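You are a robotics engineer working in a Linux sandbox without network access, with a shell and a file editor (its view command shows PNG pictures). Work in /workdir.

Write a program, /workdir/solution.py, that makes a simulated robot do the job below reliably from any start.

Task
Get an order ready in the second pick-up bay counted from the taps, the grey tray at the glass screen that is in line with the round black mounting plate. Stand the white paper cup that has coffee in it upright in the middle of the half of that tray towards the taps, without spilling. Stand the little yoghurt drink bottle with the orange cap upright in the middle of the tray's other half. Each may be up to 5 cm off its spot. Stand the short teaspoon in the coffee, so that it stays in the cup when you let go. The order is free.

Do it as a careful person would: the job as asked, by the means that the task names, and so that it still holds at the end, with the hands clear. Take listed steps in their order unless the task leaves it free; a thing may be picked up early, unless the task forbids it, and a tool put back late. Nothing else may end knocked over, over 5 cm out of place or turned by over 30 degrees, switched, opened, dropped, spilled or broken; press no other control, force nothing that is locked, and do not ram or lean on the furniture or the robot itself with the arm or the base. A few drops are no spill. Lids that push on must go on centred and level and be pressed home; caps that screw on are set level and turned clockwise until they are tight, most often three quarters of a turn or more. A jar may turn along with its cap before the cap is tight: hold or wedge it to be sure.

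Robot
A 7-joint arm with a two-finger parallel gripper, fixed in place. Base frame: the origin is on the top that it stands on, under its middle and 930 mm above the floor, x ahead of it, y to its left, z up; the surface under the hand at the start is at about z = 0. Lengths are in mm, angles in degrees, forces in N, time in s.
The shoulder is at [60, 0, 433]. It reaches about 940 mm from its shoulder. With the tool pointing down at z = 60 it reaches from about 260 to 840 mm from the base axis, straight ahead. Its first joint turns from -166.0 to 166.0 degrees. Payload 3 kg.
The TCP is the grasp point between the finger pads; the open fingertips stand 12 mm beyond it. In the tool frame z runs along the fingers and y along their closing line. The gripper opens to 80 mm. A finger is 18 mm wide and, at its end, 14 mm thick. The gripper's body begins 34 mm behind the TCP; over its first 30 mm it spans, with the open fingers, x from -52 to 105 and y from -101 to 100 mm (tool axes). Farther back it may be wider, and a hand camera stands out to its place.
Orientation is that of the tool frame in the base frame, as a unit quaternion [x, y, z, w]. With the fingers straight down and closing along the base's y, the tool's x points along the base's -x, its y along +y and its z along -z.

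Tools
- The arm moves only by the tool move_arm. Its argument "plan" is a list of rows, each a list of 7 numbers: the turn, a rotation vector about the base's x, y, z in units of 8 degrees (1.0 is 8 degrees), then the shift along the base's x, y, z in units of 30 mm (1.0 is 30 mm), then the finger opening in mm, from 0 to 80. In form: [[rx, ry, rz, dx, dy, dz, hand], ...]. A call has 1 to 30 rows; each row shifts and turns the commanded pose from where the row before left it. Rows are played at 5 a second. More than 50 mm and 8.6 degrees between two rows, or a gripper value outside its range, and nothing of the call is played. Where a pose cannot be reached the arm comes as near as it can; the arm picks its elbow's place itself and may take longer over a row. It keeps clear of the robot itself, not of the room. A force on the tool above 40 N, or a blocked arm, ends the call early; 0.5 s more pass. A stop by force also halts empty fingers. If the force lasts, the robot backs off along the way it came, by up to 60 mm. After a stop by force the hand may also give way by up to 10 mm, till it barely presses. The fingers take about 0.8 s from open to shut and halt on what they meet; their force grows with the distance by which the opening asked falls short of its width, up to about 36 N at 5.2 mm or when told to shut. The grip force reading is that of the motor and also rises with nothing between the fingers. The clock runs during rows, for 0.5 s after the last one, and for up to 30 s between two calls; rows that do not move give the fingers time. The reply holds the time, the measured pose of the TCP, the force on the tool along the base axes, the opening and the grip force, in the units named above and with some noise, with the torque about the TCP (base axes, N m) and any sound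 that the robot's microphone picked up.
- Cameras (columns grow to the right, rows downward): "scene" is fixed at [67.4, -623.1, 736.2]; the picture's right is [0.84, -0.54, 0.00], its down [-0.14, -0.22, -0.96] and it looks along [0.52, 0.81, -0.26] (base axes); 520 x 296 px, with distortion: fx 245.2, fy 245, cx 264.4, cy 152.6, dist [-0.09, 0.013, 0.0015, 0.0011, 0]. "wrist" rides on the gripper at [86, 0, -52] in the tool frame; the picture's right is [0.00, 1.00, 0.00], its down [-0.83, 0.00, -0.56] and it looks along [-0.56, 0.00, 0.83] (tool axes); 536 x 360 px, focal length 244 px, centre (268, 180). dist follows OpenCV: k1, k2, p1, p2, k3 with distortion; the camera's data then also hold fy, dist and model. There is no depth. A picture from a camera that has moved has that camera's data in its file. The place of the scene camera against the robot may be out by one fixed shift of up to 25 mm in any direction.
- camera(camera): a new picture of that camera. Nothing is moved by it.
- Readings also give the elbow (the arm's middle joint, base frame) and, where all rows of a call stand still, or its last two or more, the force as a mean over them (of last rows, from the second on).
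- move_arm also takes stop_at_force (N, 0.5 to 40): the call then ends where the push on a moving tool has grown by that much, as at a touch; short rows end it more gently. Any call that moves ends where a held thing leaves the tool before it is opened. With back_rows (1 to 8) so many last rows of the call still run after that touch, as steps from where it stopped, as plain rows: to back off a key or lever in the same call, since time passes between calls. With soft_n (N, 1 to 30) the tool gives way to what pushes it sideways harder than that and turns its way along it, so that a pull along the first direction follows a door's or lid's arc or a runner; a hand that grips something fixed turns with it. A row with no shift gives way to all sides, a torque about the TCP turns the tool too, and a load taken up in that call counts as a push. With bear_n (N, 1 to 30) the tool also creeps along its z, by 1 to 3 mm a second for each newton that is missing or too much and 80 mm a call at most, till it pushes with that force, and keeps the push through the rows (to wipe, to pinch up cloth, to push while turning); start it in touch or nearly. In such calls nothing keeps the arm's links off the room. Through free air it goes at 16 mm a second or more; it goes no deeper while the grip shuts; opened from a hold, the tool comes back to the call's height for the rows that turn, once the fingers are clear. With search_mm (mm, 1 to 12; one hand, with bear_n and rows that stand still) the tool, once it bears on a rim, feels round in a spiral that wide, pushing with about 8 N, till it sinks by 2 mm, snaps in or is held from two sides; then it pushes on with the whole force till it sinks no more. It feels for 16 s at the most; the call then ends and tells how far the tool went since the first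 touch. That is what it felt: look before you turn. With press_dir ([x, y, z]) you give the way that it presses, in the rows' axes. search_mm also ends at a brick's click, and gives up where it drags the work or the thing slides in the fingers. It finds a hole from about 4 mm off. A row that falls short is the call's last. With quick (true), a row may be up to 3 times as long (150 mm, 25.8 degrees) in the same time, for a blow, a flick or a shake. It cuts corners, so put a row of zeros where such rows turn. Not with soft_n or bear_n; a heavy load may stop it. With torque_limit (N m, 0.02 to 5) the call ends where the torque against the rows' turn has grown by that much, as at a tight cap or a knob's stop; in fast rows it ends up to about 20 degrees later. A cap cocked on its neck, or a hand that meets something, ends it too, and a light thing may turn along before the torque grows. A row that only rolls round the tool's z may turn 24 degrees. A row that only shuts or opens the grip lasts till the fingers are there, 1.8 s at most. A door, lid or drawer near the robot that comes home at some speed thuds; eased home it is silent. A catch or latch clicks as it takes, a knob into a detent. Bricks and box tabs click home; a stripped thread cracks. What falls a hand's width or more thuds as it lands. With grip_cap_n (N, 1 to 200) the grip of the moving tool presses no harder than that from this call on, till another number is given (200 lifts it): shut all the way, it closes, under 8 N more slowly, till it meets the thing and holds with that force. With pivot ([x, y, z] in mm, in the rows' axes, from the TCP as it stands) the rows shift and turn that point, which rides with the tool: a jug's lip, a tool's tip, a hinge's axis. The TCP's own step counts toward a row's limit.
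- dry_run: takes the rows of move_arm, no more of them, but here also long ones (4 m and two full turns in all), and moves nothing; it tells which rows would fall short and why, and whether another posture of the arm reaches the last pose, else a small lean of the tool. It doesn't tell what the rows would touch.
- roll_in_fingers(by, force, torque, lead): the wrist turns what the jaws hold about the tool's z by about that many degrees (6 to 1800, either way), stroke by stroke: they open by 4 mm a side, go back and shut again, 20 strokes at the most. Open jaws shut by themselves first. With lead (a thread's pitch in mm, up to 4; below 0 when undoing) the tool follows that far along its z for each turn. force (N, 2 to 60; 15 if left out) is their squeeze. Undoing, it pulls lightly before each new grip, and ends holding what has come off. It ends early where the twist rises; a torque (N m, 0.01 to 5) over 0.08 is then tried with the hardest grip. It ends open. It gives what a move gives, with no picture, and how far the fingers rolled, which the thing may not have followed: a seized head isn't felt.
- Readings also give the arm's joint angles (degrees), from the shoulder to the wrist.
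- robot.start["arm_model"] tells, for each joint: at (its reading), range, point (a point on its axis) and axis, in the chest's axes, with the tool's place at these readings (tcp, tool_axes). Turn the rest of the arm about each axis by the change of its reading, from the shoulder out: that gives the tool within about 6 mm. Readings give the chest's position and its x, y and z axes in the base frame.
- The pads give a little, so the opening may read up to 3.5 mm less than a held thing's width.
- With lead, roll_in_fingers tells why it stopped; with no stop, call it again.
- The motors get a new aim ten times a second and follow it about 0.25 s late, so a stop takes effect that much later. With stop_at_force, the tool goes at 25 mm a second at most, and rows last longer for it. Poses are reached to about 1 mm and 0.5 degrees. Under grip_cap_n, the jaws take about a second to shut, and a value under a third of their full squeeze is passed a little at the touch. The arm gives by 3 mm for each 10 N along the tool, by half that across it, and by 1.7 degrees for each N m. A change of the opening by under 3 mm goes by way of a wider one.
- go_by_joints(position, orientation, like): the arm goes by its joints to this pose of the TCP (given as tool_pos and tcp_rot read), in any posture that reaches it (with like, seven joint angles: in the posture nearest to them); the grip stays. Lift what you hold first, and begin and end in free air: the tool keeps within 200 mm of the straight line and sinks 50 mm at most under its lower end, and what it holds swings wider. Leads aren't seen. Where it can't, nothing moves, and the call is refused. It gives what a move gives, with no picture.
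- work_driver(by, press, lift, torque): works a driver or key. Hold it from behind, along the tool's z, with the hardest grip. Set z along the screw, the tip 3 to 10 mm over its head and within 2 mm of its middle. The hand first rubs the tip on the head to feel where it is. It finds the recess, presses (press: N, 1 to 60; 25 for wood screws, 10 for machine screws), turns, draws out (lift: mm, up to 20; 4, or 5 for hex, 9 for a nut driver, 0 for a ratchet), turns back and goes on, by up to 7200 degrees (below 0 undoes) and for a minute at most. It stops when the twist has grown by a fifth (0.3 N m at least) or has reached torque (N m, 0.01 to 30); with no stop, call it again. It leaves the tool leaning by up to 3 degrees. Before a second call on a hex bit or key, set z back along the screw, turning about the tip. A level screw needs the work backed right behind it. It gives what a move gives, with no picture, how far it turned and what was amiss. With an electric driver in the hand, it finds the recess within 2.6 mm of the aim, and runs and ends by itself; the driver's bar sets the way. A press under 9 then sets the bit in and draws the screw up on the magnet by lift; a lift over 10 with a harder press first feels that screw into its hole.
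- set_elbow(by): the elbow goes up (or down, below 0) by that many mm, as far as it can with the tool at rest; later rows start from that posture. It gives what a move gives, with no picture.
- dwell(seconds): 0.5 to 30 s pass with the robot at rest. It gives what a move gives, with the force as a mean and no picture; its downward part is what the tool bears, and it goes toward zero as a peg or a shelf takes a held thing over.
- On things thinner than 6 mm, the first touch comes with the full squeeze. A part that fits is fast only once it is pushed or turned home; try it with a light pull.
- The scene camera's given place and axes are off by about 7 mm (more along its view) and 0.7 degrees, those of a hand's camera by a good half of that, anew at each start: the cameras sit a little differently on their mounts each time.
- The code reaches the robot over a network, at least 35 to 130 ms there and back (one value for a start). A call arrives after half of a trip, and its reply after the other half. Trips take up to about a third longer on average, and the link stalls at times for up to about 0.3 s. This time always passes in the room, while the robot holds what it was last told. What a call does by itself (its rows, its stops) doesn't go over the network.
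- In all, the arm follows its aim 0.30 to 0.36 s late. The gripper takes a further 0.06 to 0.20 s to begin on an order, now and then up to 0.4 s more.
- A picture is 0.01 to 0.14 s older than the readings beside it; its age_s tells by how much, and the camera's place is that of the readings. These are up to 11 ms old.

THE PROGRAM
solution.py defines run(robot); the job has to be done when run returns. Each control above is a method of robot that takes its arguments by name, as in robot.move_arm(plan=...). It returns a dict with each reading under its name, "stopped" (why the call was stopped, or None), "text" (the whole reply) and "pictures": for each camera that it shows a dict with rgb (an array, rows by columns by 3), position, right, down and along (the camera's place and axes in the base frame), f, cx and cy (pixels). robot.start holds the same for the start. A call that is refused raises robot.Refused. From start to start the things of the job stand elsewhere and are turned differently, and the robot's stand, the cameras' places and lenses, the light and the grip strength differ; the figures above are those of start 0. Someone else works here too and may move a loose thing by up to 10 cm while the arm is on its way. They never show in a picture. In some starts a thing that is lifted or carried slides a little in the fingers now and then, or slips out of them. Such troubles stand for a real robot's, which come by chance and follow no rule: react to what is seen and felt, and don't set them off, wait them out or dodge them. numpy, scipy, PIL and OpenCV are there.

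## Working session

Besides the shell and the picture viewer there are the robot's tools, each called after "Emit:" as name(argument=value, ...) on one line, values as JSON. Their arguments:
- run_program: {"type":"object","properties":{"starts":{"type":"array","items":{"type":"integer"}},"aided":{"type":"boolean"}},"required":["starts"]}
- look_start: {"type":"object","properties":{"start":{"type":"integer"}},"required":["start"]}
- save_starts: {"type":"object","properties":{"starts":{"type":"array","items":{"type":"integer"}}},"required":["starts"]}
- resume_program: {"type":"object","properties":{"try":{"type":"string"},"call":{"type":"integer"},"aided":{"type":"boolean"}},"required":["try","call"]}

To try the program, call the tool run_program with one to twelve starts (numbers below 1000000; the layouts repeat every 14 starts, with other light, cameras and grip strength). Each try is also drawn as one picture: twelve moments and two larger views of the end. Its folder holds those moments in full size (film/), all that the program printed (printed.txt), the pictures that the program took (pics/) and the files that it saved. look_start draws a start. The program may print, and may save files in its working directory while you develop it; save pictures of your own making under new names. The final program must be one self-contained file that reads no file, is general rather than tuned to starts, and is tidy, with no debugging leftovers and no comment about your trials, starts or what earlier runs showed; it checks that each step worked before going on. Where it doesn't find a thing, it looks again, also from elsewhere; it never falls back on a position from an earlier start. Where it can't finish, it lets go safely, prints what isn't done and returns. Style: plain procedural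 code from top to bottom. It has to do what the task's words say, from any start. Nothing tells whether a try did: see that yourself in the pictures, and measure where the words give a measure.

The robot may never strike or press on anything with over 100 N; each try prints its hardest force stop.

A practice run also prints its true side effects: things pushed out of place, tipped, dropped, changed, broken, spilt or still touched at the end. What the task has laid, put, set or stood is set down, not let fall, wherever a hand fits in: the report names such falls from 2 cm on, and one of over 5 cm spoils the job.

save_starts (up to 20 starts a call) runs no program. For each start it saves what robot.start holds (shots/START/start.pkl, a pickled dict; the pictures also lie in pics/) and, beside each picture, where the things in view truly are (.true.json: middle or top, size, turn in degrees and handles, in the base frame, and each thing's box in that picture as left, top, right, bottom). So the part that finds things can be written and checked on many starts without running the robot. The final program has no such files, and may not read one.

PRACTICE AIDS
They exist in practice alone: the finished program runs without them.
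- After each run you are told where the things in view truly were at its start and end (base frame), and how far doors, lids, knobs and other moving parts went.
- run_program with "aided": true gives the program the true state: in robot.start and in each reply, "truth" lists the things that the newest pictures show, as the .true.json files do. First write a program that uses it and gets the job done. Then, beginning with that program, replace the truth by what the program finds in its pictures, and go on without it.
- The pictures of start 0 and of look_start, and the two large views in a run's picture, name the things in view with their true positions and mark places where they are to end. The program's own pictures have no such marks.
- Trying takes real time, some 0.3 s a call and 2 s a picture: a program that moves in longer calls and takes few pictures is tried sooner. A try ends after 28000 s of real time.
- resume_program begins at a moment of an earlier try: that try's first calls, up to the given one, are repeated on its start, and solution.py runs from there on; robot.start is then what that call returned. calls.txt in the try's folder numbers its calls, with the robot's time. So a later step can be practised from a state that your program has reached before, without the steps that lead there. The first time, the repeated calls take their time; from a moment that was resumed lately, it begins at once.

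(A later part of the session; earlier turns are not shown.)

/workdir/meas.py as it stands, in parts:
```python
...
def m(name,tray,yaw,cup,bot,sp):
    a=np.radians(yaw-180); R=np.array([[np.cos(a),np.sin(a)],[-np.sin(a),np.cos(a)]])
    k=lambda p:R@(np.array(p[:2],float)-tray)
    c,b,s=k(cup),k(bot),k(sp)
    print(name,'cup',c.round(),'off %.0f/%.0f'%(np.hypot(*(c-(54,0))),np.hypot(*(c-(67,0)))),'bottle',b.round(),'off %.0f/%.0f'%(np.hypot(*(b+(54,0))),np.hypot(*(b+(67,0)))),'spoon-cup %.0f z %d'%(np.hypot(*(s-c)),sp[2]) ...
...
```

Emit:
run_program(starts=[7000,7001,7002,7003,7004,7005,7006,7007,7008,7009,7010,7011])

```text
start 7000: the program ran to its end; ended at 295 s after 136 calls; force stops 0; side effects: none; picture: runs/053_start7000/film.png
truly, at the start (base frame, mm): 
truly, at the end (base frame, mm): large paper cup middle [488.0, 467.0, 59.0], turned 36.0 degrees; second pick-up bay top [471.0, 512.0, 4.0], turned 135.0 degrees; yoghurt drink middle [419.0, 535.0, 56.0], turned -124.0 degrees; teaspoon middle [502.0, 480.0, 75.0], turned -130.0 degrees; lid middle [419.0, 535.0, 106.0], turned -124.0 degrees; second hatch shutter middle [533.0, 573.0, 79.0], slid to 0.0 (shut 0.0, open 158.0); clear plastic cup middle [509.0, 110.0, 85.0], turned -135.0 degrees; clear plastic cup middle [509.0, 110.0, 77.0], turned -68.0 degrees; clear plastic cup middle [509.0, 110.0, 69.0], turned 0.0 degrees; clear plastic cup middle [509.0, 110.0, 61.0], turned 67.0 degrees; small paper cup middle [54.0, 543.0, 79.0], turned 135.0 degrees
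truly, parts that move: second hatch shutter slides from 0 (shut) to 158 (open) mm: 0 at the start, 0 to 0 on the way, 0 at the end
The order is ready.

start 7001: the program ran to its end; ended at 288 s after 131 calls; force stops 0; side effects: none; picture: runs/053_start7001/film.png
truly, at the start (base frame, mm): 
truly, at the end (base frame, mm): large paper cup middle [501.0, -455.0, 59.0], turned -121.0 degrees; second pick-up bay top [547.0, -436.0, 4.0], turned 45.0 degrees; yoghurt drink middle [571.0, -383.0, 56.0], turned 71.0 degrees; teaspoon middle [518.0, -467.0, 76.0], turned 148.0 degrees; lid middle [571.0, -383.0, 106.0], turned 71.0 degrees; second hatch shutter middle [609.0, -498.0, 79.0], slid to 0.0 (shut 0.0, open 158.0); clear plastic cup middle [146.0, -474.0, 85.0], turned 135.0 degrees; clear plastic cup middle [146.0, -474.0, 77.0], turned -158.0 degrees; clear plastic cup middle [146.0, -474.0, 69.0], turned -90.0 degrees; clear plastic cup middle [146.0, -474.0, 61.0], turned -23.0 degrees; small paper cup middle [578.0, -19.0, 79.0], turned 45.0 degrees
truly, parts that move: second hatch shutter slides from 0 (shut) to 158 (open) mm: 0 at the start, 0 to 0 on the way, 0 at the end
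The order is ready.

start 7002: the program ran to its end; ended at 366 s after 160 calls; force stops 1, the hardest at 40 N; side effects: none; picture: runs/053_start7002/film.png
truly, at the start (base frame, mm): large paper cup middle [864.0, 35.0, 55.0], turned 1.0 degrees; second pick-up bay top [401.0, 582.0, 4.0], turned 135.0 degrees; yoghurt drink middle [523.0, 470.0, 52.0], turned -20.0 degrees; teaspoon middle [161.0, 581.0, 7.0], turned -80.0 degrees; clear plastic cup middle [438.0, 181.0, 85.0], turned -135.0 degrees; clear plastic cup middle [438.0, 181.0, 77.0], turned -68.0 degrees; clear plastic cup middle [438.0, 181.0, 69.0], turned 0.0 degrees; clear plastic cup middle [438.0, 181.0, 61.0], turned 67.0 degrees; lid middle [523.0, 470.0, 102.0], turned -20.0 degrees
truly, at the end (base frame, mm): large paper cup middle [418.0, 533.0, 59.0], turned 37.0 degrees; second pick-up bay top [401.0, 582.0, 4.0], turned 135.0 degrees; yoghurt drink middle [349.0, 607.0, 56.0], turned -2.0 degrees; teaspoon middle [432.0, 546.0, 75.0], turned -140.0 degrees; lid middle [349.0, 607.0, 106.0], turned -2.0 degrees; second hatch shutter middle [462.0, 644.0, 79.0], slid to 0.0 (shut 0.0, open 158.0); clear plastic cup middle [438.0, 181.0, 85.0], turned -135.0 degrees; clear plastic cup middle [438.0, 181.0, 77.0], turned -68.0 degrees; clear plastic cup middle [438.0, 181.0, 69.0], turned 0.0 degrees; clear plastic cup middle [438.0, 181.0, 61.0], turned 67.0 degrees
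truly, parts that move: second hatch shutter slides from 0 (shut) to 158 (open) mm: 0 at the start, 0 to 0 on the way, 0 at the end
Trouble: the spoon slipped out of the fingers.
Trouble: the bottle could not be carried on (stopped in row 4: the force on the tool passed its limit at 40 N (the readings are from after the stop); the commanded pose is now the measured one).
The order is ready.

start 7003: the program ran to its end; ended at 513 s after 242 calls; force stops 0; side effects: none; picture: runs/053_start7003/film.png
truly, at the start (base frame, mm): large paper cup middle [616.0, 316.0, 55.0], turned 172.0 degrees; second pick-up bay top [471.0, 512.0, 4.0], turned 135.0 degrees; yoghurt drink middle [407.0, 229.0, 52.0], turned 32.0 degrees; teaspoon middle [223.0, 524.0, 7.0], turned -148.0 degrees; lid middle [407.0, 229.0, 102.0], turned 32.0 degrees; clear plastic cup middle [509.0, 110.0, 85.0], turned -135.0 degrees; clear plastic cup middle [509.0, 110.0, 77.0], turned -68.0 degrees; clear plastic cup middle [509.0, 110.0, 69.0], turned 0.0 degrees; clear plastic cup middle [509.0, 110.0, 61.0], turned 67.0 degrees
truly, at the end (base frame, mm): large paper cup middle [493.0, 458.0, 59.0], turned 163.0 degrees; second pick-up bay top [471.0, 512.0, 4.0], turned 135.0 degrees; yoghurt drink middle [420.0, 537.0, 56.0], turned 32.0 degrees; teaspoon middle [508.0, 483.0, 79.0], turned -121.0 degrees; lid middle [420.0, 537.0, 106.0], turned 32.0 degrees; second hatch shutter middle [533.0, 573.0, 79.0], slid to 0.0 (shut 0.0, open 158.0); clear plastic cup middle [509.0, 110.0, 85.0], turned -135.0 degrees; clear plastic cup middle [509.0, 110.0, 77.0], turned -68.0 degrees; small paper cup middle [54.0, 543.0, 79.0], turned 135.0 degrees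; clear plastic cup middle [509.0, 110.0, 69.0], turned 0.0 degrees; clear plastic cup middle [509.0, 110.0, 61.0], turned 67.0 degrees
truly, parts that move: second hatch shutter slides from 0 (shut) to 158 (open) mm: 0 at the start, 0 to 0 on the way, 0 at the end; third hatch shutter slides from 0 (shut) to 158 (open) mm: 0 at the start, 0 to 0 on the way, 0 at the end
Trouble: the cup could not be carried on (stopped in row 2: the force on the tool changed by as much as was asked; the commanded pose now lies on the row's line, as far along as the tool got).
Trouble: the spoon slipped out of the fingers.
Trouble: the spoon slipped out of the fingers.
Trouble: the fingers missed the spoon.
The order is ready.

start 7004: the program ran to its end; ended at 325 s after 161 calls; force stops 0; side effects: none; picture: runs/053_start7004/film.png
truly, at the start (base frame, mm): 
truly, at the end (base frame, mm): large paper cup middle [490.0, 462.0, 59.0], turned -90.0 degrees; second pick-up bay top [471.0, 512.0, 4.0], turned 135.0 degrees; yoghurt drink middle [419.0, 537.0, 56.0], turned -107.0 degrees; teaspoon middle [504.0, 475.0, 75.0], turned -134.0 degrees; lid middle [419.0, 537.0, 106.0], turned -107.0 degrees; second hatch shutter middle [533.0, 573.0, 79.0], slid to 0.0 (shut 0.0, open 158.0); clear plastic cup middle [509.0, 110.0, 85.0], turned -135.0 degrees; clear plastic cup middle [509.0, 110.0, 77.0], turned -68.0 degrees; clear plastic cup middle [509.0, 110.0, 69.0], turned 0.0 degrees; clear plastic cup middle [509.0, 110.0, 61.0], turned 67.0 degrees
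truly, parts that move: second hatch shutter slides from 0 (shut) to 158 (open) mm: 0 at the start, 0 to 0 on the way, 0 at the end
Trouble: the spoon is no longer where it was.
The order is ready.

start 7005: the program ran to its end; ended at 270 s after 110 calls; force stops 0; side effects: none; picture: runs/053_start7005/film.png
truly, at the start (base frame, mm): 
truly, at the end (base frame, mm): large paper cup middle [456.0, 499.0, 59.0], turned -66.0 degrees; second pick-up bay top [436.0, 547.0, 4.0], turned 135.0 degrees; yoghurt drink middle [386.0, 571.0, 56.0], turned 150.0 degrees; teaspoon middle [469.0, 511.0, 75.0], turned -138.0 degrees; lid middle [386.0, 571.0, 106.0], turned 150.0 degrees; second hatch shutter middle [498.0, 609.0, 79.0], slid to 0.0 (shut 0.0, open 158.0); clear plastic cup middle [474.0, 146.0, 85.0], turned -135.0 degrees; clear plastic cup middle [474.0, 146.0, 77.0], turned -68.0 degrees; clear plastic cup middle [474.0, 146.0, 69.0], turned 0.0 degrees; clear plastic cup middle [474.0, 146.0, 61.0], turned 67.0 degrees
truly, parts that move: second hatch shutter slides from 0 (shut) to 158 (open) mm: 0 at the start, 0 to 0 on the way, 0 at the end
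The order is ready.

start 7006: the program ran to its end; ended at 286 s after 136 calls; force stops 0; side effects: none; picture: runs/053_start7006/film.png
truly, at the start (base frame, mm): 
truly, at the end (base frame, mm): large paper cup middle [491.0, 461.0, 59.0], turned 152.0 degrees; second pick-up bay top [471.0, 512.0, 4.0], turned 135.0 degrees; yoghurt drink middle [418.0, 537.0, 56.0], turned -46.0 degrees; teaspoon middle [499.0, 477.0, 75.0], turned -124.0 degrees; lid middle [418.0, 537.0, 106.0], turned -46.0 degrees; second hatch shutter middle [533.0, 573.0, 79.0], slid to 0.0 (shut 0.0, open 158.0); clear plastic cup middle [509.0, 110.0, 85.0], turned -135.0 degrees; clear plastic cup middle [509.0, 110.0, 77.0], turned -68.0 degrees; clear plastic cup middle [509.0, 110.0, 69.0], turned 0.0 degrees; clear plastic cup middle [509.0, 110.0, 61.0], turned 67.0 degrees; small paper cup middle [54.0, 543.0, 79.0], turned 135.0 degrees
truly, parts that move: second hatch shutter slides from 0 (shut) to 158 (open) mm: 0 at the start, 0 to 0 on the way, 0 at the end
Trouble: the cup could not be carried on (stopped in row 3: the force on the tool changed by as much as was asked; the commanded pose now lies on the row's line, as far along as the tool got).
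The order is ready.

start 7007: the program ran to its end; ended at 328 s after 136 calls; force stops 0; side effects: none; picture: runs/053_start7007/film.png
truly, at the start (base frame, mm): 
truly, at the end (base frame, mm): large paper cup middle [279.0, 531.0, 59.0], turned -122.0 degrees; second pick-up bay top [259.0, 582.0, 4.0], turned 135.0 degrees; yoghurt drink middle [205.0, 608.0, 56.0], turned 55.0 degrees; teaspoon middle [290.0, 546.0, 76.0], turned -126.0 degrees; lid middle [205.0, 608.0, 106.0], turned 55.0 degrees; second hatch shutter middle [321.0, 644.0, 79.0], slid to 0.0 (shut 0.0, open 158.0)
truly, parts that move: second hatch shutter slides from 0 (shut) to 158 (open) mm: 0 at the start, 0 to 0 on the way, 0 at the end
The order is ready.

start 7008: the program ran to its end; ended at 280 s after 118 calls; force stops 0; side effects: none; picture: runs/053_start7008/film.png
truly, at the start (base frame, mm): 
truly, at the end (base frame, mm): large paper cup middle [489.0, 465.0, 59.0], turned 42.0 degrees; second pick-up bay top [471.0, 512.0, 4.0], turned 135.0 degrees; yoghurt drink middle [424.0, 540.0, 56.0], turned -35.0 degrees; teaspoon middle [506.0, 480.0, 77.0], turned -136.0 degrees; lid middle [424.0, 540.0, 106.0], turned -35.0 degrees; second hatch shutter middle [533.0, 573.0, 79.0], slid to 0.0 (shut 0.0, open 158.0); clear plastic cup middle [509.0, 110.0, 85.0], turned -135.0 degrees; clear plastic cup middle [509.0, 110.0, 77.0], turned -68.0 degrees; clear plastic cup middle [509.0, 110.0, 69.0], turned 0.0 degrees; clear plastic cup middle [509.0, 110.0, 61.0], turned 67.0 degrees
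truly, parts that move: second hatch shutter slides from 0 (shut) to 158 (open) mm: 0 at the start, 0 to 0 on the way, 0 at the end; third hatch shutter slides from 0 (shut) to 158 (open) mm: 0 at the start, 0 to 0 on the way, 0 at the end
The order is ready.

start 7009: the program ran to its end; ended at 280 s after 129 calls; force stops 0; side effects: none; picture: runs/053_start7009/film.png
truly, at the start (base frame, mm): 
truly, at the end (base frame, mm): large paper cup middle [679.0, 20.0, 59.0], turned 122.0 degrees; second pick-up bay top [695.0, 79.0, 4.0], turned 90.0 degrees; yoghurt drink middle [676.0, 133.0, 56.0], turned 63.0 degrees; teaspoon middle [700.0, 15.0, 76.0], turned 168.0 degrees; lid middle [676.0, 133.0, 106.0], turned 63.0 degrees; second hatch shutter middle [782.0, 79.0, 79.0], slid to 0.0 (shut 0.0, open 158.0); clear plastic cup middle [438.0, -232.0, 85.0], turned -180.0 degrees; clear plastic cup middle [438.0, -232.0, 77.0], turned -112.0 degrees; clear plastic cup middle [438.0, -232.0, 69.0], turned -45.0 degrees; clear plastic cup middle [438.0, -232.0, 61.0], turned 23.0 degrees
truly, parts that move: second hatch shutter slides from 0 (shut) to 158 (open) mm: 0 at the start, 0 to 0 on the way, 0 at the end
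Trouble: the cup could not be carried on (stopped in row 2: the force on the tool changed by as much as was asked; the commanded pose now lies on the row's line, as far along as the tool got).
The order is ready.

start 7010: the program ran to its end; ended at 276 s after 117 calls; force stops 0; side effects: none; picture: runs/053_start7010/film.png
truly, at the start (base frame, mm): large paper cup middle [774.0, 100.0, 55.0], turned -39.0 degrees; second pick-up bay top [259.0, 724.0, 4.0], turned 135.0 degrees; yoghurt drink middle [505.0, 307.0, 52.0], turned 111.0 degrees; teaspoon middle [318.0, 472.0, 7.0], turned 44.0 degrees; clear plastic cup middle [297.0, 322.0, 85.0], turned -135.0 degrees; clear plastic cup middle [297.0, 322.0, 77.0], turned -68.0 degrees; clear plastic cup middle [297.0, 322.0, 69.0], turned 0.0 degrees; clear plastic cup middle [297.0, 322.0, 61.0], turned 67.0 degrees
truly, at the end (base frame, mm): large paper cup middle [276.0, 680.0, 59.0], turned 12.0 degrees; second pick-up bay top [259.0, 724.0, 4.0], turned 135.0 degrees; yoghurt drink middle [206.0, 749.0, 56.0], turned -149.0 degrees; teaspoon middle [290.0, 697.0, 77.0], turned -132.0 degrees; lid middle [206.0, 749.0, 106.0], turned -149.0 degrees; second hatch shutter middle [321.0, 786.0, 79.0], slid to 0.0 (shut 0.0, open 158.0); clear plastic cup middle [297.0, 322.0, 85.0], turned -135.0 degrees; clear plastic cup middle [297.0, 322.0, 77.0], turned -68.0 degrees; clear plastic cup middle [297.0, 322.0, 69.0], turned 0.0 degrees; clear plastic cup middle [297.0, 322.0, 61.0], turned 67.0 degrees
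truly, parts that move: second hatch shutter slides from 0 (shut) to 158 (open) mm: 0 at the start, 0 to 0 on the way, 0 at the end
The order is ready.

start 7011: the program ran to its end; ended at 261 s after 110 calls; force stops 0; side effects: none; picture: runs/053_start7011/film.png
truly, at the start (base frame, mm): 
truly, at the end (base frame, mm): large paper cup middle [490.0, 463.0, 59.0], turned 24.0 degrees; second pick-up bay top [471.0, 512.0, 4.0], turned 135.0 degrees; yoghurt drink middle [420.0, 536.0, 56.0], turned -17.0 degrees; teaspoon middle [502.0, 477.0, 75.0], turned -135.0 degrees; lid middle [420.0, 536.0, 106.0], turned -17.0 degrees; second hatch shutter middle [533.0, 573.0, 79.0], slid to 0.0 (shut 0.0, open 158.0); clear plastic cup middle [509.0, 110.0, 85.0], turned -135.0 degrees; clear plastic cup middle [509.0, 110.0, 77.0], turned -68.0 degrees; clear plastic cup middle [509.0, 110.0, 69.0], turned 0.0 degrees; clear plastic cup middle [509.0, 110.0, 61.0], turned 67.0 degrees
truly, parts that move: second hatch shutter slides from 0 (shut) to 158 (open) mm: 0 at the start, 0 to 0 on the way, 0 at the end; first hatch shutter slides from 0 (shut) to 158 (open) mm: 0 at the start, 0 to 0 on the way, 0 at the end
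The order is ready.
```

```bash
cd /workdir && md5sum solution.py tmp/final_candidate_2.py && wc -l solution.py && cat meas.py
```

```text
4be80eebe2f033ce28ec1f7709177133  solution.py
4be80eebe2f033ce28ec1f7709177133  tmp/final_candidate_2.py
1545 solution.py
import numpy as np
def m(name,tray,yaw,cup,bot,sp):
    a=np.radians(yaw-180); R=np.array([[np.cos(a),np.sin(a)],[-np.sin(a),np.cos(a)]])
    k=lambda p:R@(np.array(p[:2],float)-tray)
    c,b,s=k(cup),k(bot),k(sp)
    print(name,'cup',c.round(),'off %.0f/%.0f'%(np.hypot(*(c-(54,0))),np.hypot(*(c-(67,0)))),'bottle',b.round(),'off %.0f/%.0f'%(np.hypot(*(b+(54,0))),np.hypot(*(b+(67,0)))),'spoon-cup %.0f z %d'%(np.hypot(*(s-c)),sp[2]))
if __name__=='__main__':
    m(98,(471,512),135,(501,454),(419,534),(490,440,72))
    m(99,(547,-436),45,(494,-457),(569,-384),(509,-467,75))
    m(100,(401,582),135,(419,533),(347,606),(431,547,75))
    m(102,(471,512),135,(497,454),(417,537),(510,468,75))
    m(103,(436,547),135,(457,500),(386,571),(470,511,75))
    m(105,(259,582),135,(277,536),(206,605),(294,560,79))
    m(206,(259,724),135,(280,672),(208,746),(294,690,77))
    m(109,(471,512),135,(490,468),(418,536),(500,483,75))
    m(110,(471,512),135,(492,462),(418,537),(483,450,74))
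    m(111,(695,129),90,(673,75),(676,182),(691,74,75))
```

```bash
cd /workdir && cat > tmp/m053.py <<'EOF'
import sys
sys.path.insert(0,'/workdir')
from meas import m
D=[(7000,(471,512),135,(488,467),(419,535),(502,480,75)),
(7001,(547,-436),45,(501,-455),(571,-383),(518,-467,76)),
(7002,(401,582),135,(418,533),(349,607),(432,546,75)),
(7003,(471,512),135,(493,458),(420,537),(508,483,79)),
(7004,(471,512),135,(490,462),(419,537),(504,475,75)),
(7005,(436,547),135,(456,499),(386,571),(469,511,75)),
(7006,(471,512),135,(491,461),(418,537),(499,477,75)),
(7007,(259,582),135,(279,531),(205,608),(290,546,76)),
(7008,(471,512),135,(489,465),(424,540),(506,480,77)),
(7009,(695,79),90,(679,20),(676,133),(700,15,76)),
(7010,(259,724),135,(276,680),(206,749),(290,697,77)),
(7011,(471,512),135,(490,463),(420,536),(502,477,75))]
for d in D: m(*d)
EOF
python3 tmp/m053.py; ls; ls -d */ | tail -20
```

```text
7000 cup [ 44. -20.] off 22/30 bottle [-53. -21.] off 21/25 spoon-cup 19 z 75
7001 cup [ 46. -19.] off 21/28 bottle [-54. -21.] off 21/24 spoon-cup 21 z 76
7002 cup [ 47. -23.] off 24/30 bottle [-54. -19.] off 19/23 spoon-cup 19 z 75
7003 cup [ 54. -23.] off 23/26 bottle [-54. -18.] off 18/23 spoon-cup 29 z 79
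7004 cup [ 49. -22.] off 23/28 bottle [-54. -19.] off 19/23 spoon-cup 19 z 75
7005 cup [ 48. -20.] off 21/27 bottle [-52. -18.] off 18/24 spoon-cup 18 z 75
7006 cup [ 50. -22.] off 22/28 bottle [-55. -20.] off 20/23 spoon-cup 18 z 75
7007 cup [ 50. -22.] off 22/28 bottle [-57. -20.] off 20/22 spoon-cup 19 z 76
7008 cup [ 46. -21.] off 22/29 bottle [-53. -13.] off 13/19 spoon-cup 23 z 77
7009 cup [ 59. -16.] off 17/18 bottle [-54. -19.] off 19/23 spoon-cup 22 z 76
7010 cup [ 43. -19.] off 22/31 bottle [-55. -20.] off 20/23 spoon-cup 22 z 77
7011 cup [ 48. -21.] off 22/28 bottle [-53. -19.] off 19/24 spoon-cup 18 z 75
__pycache__
brief.sh
build.py
crop.py
data.py
dev.py
dres.py
drops.py
e1.py
e2.py
e3.py
e4.py
e5.py
e6.py
geo.py
kin.py
layouts.json
lib0.py
loadshots.py
meas.py
meas2.py
mkd.py
mkdrops.sh
mkx.py
off.py
pics
runs
sheet.py
shots
solution.py
src
start0
sub.py
t1.py
t10.py
t11.py
t12.py
t13.py
t14.py
t15.py
t16.py
t17.py
t18.py
t19.py
t2.py
t20.py
t21.py
t22.py
t23.py
t24.py
t25.py
t26.py
t27.py
t28.py
t29.py
t3.py
t30.py
t31.py
t32.py
t33.py
t34.py
t35.py
t36.py
t4.py
t40.py
t5.py
t6.py
t7.py
t8.py
t9.py
t_coarse.py
t_edges.py
t_starts.py
tmp
truths.py
view.py
x1.py
x2.py
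x3.py
x4.py
x5.py
x6.py
x7.py
__pycache__/
pics/
runs/
shots/
src/
start0/
tmp/
```

```bash
cd /workdir && ls runs | tail -16; for d in $(ls -d runs/*053* 2>/dev/null); do echo "== $d"; ls $d | head -20; done | head -60
```

```text
052_start405
052_start411
052_start5012
052_start5019
053_start7000
053_start7001
053_start7002
053_start7003
053_start7004
053_start7005
053_start7006
053_start7007
053_start7008
053_start7009
053_start7010
053_start7011
== runs/053_start7000
calls.txt
film
film.png
pics
printed.txt
solution.py
== runs/053_start7001
calls.txt
film
film.png
pics
printed.txt
solution.py
== runs/053_start7002
calls.txt
film
film.png
pics
printed.txt
solution.py
== runs/053_start7003
calls.txt
film
film.png
pics
printed.txt
solution.py
== runs/053_start7004
calls.txt
film
film.png
pics
printed.txt
solution.py
== runs/053_start7005
calls.txt
film
film.png
pics
printed.txt
solution.py
== runs/053_start7006
calls.txt
film
film.png
pics
printed.txt
solution.py
== runs/053_start7007
calls.txt
film
film.png
pics
printed.txt
solution.py
== runs/053_start7008
calls.txt
film
film.png
```

```bash
cd /workdir && for d in runs/053_start*; do echo "== $d $(md5sum < $d/solution.py | cut -c1-8)"; cat $d/printed.txt; done
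```

```text
== runs/053_start7000 4be80eeb
The order is ready.
== runs/053_start7001 4be80eeb
The order is ready.
== runs/053_start7002 4be80eeb
Trouble: the spoon slipped out of the fingers.
Trouble: the bottle could not be carried on (stopped in row 4: the force on the tool passed its limit at 40 N (the readings are from after the stop); the commanded pose is now the measured one).
The order is ready.
== runs/053_start7003 4be80eeb
Trouble: the cup could not be carried on (stopped in row 2: the force on the tool changed by as much as was asked; the commanded pose now lies on the row's line, as far along as the tool got).
Trouble: the spoon slipped out of the fingers.
Trouble: the spoon slipped out of the fingers.
Trouble: the fingers missed the spoon.
The order is ready.
== runs/053_start7004 4be80eeb
Trouble: the spoon is no longer where it was.
The order is ready.
== runs/053_start7005 4be80eeb
The order is ready.
== runs/053_start7006 4be80eeb
Trouble: the cup could not be carried on (stopped in row 3: the force on the tool changed by as much as was asked; the commanded pose now lies on the row's line, as far along as the tool got).
The order is ready.
== runs/053_start7007 4be80eeb
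The order is ready.
== runs/053_start7008 4be80eeb
The order is ready.
== runs/053_start7009 4be80eeb
Trouble: the cup could not be carried on (stopped in row 2: the force on the tool changed by as much as was asked; the commanded pose now lies on the row's line, as far along as the tool got).
The order is ready.
== runs/053_start7010 4be80eeb
The order is ready.
== runs/053_start7011 4be80eeb
The order is ready.
```

View /workdir/runs/053_start7003/film.png

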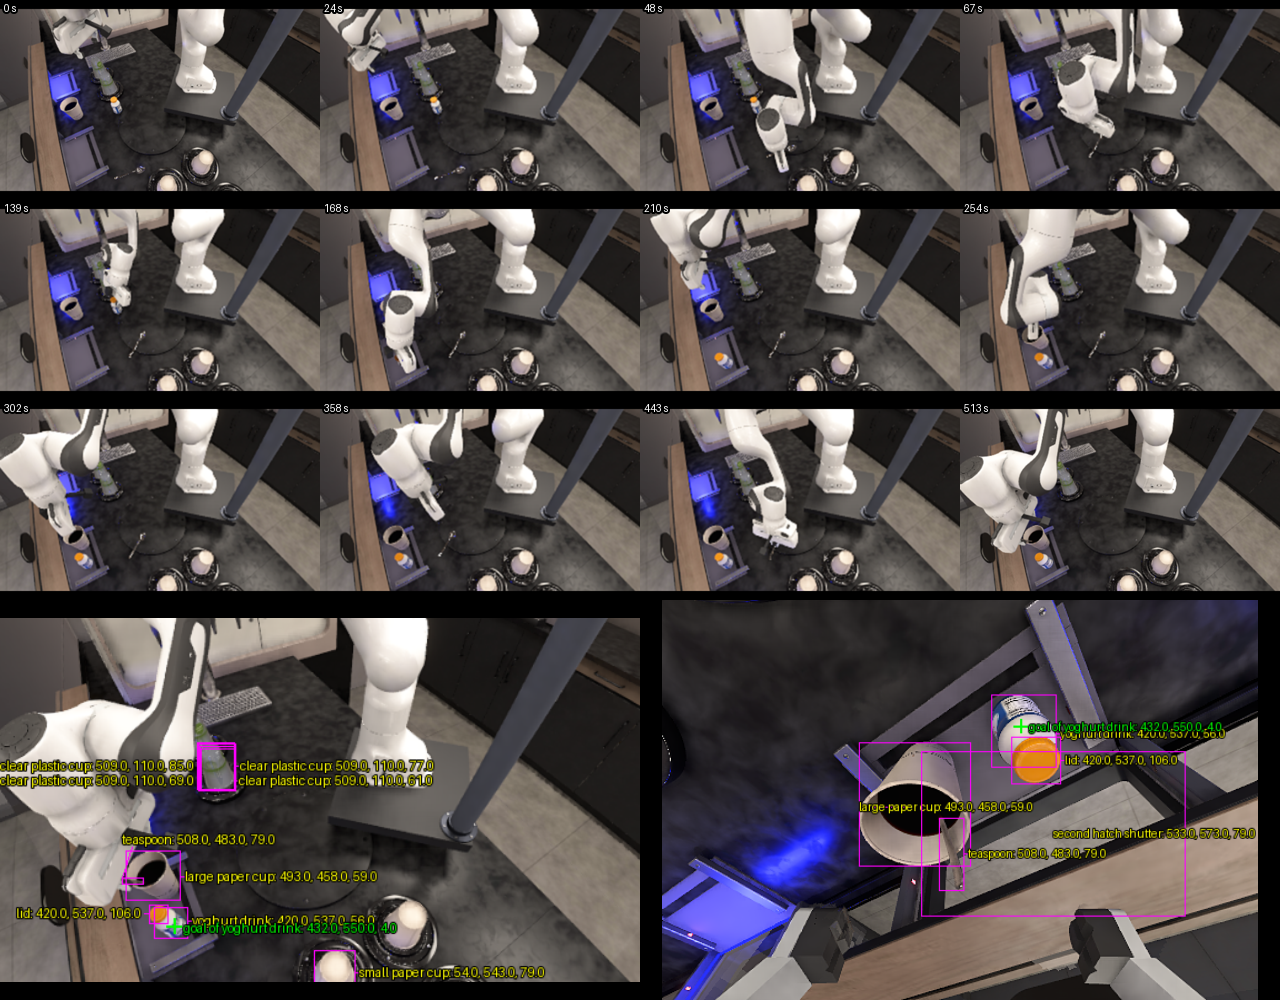

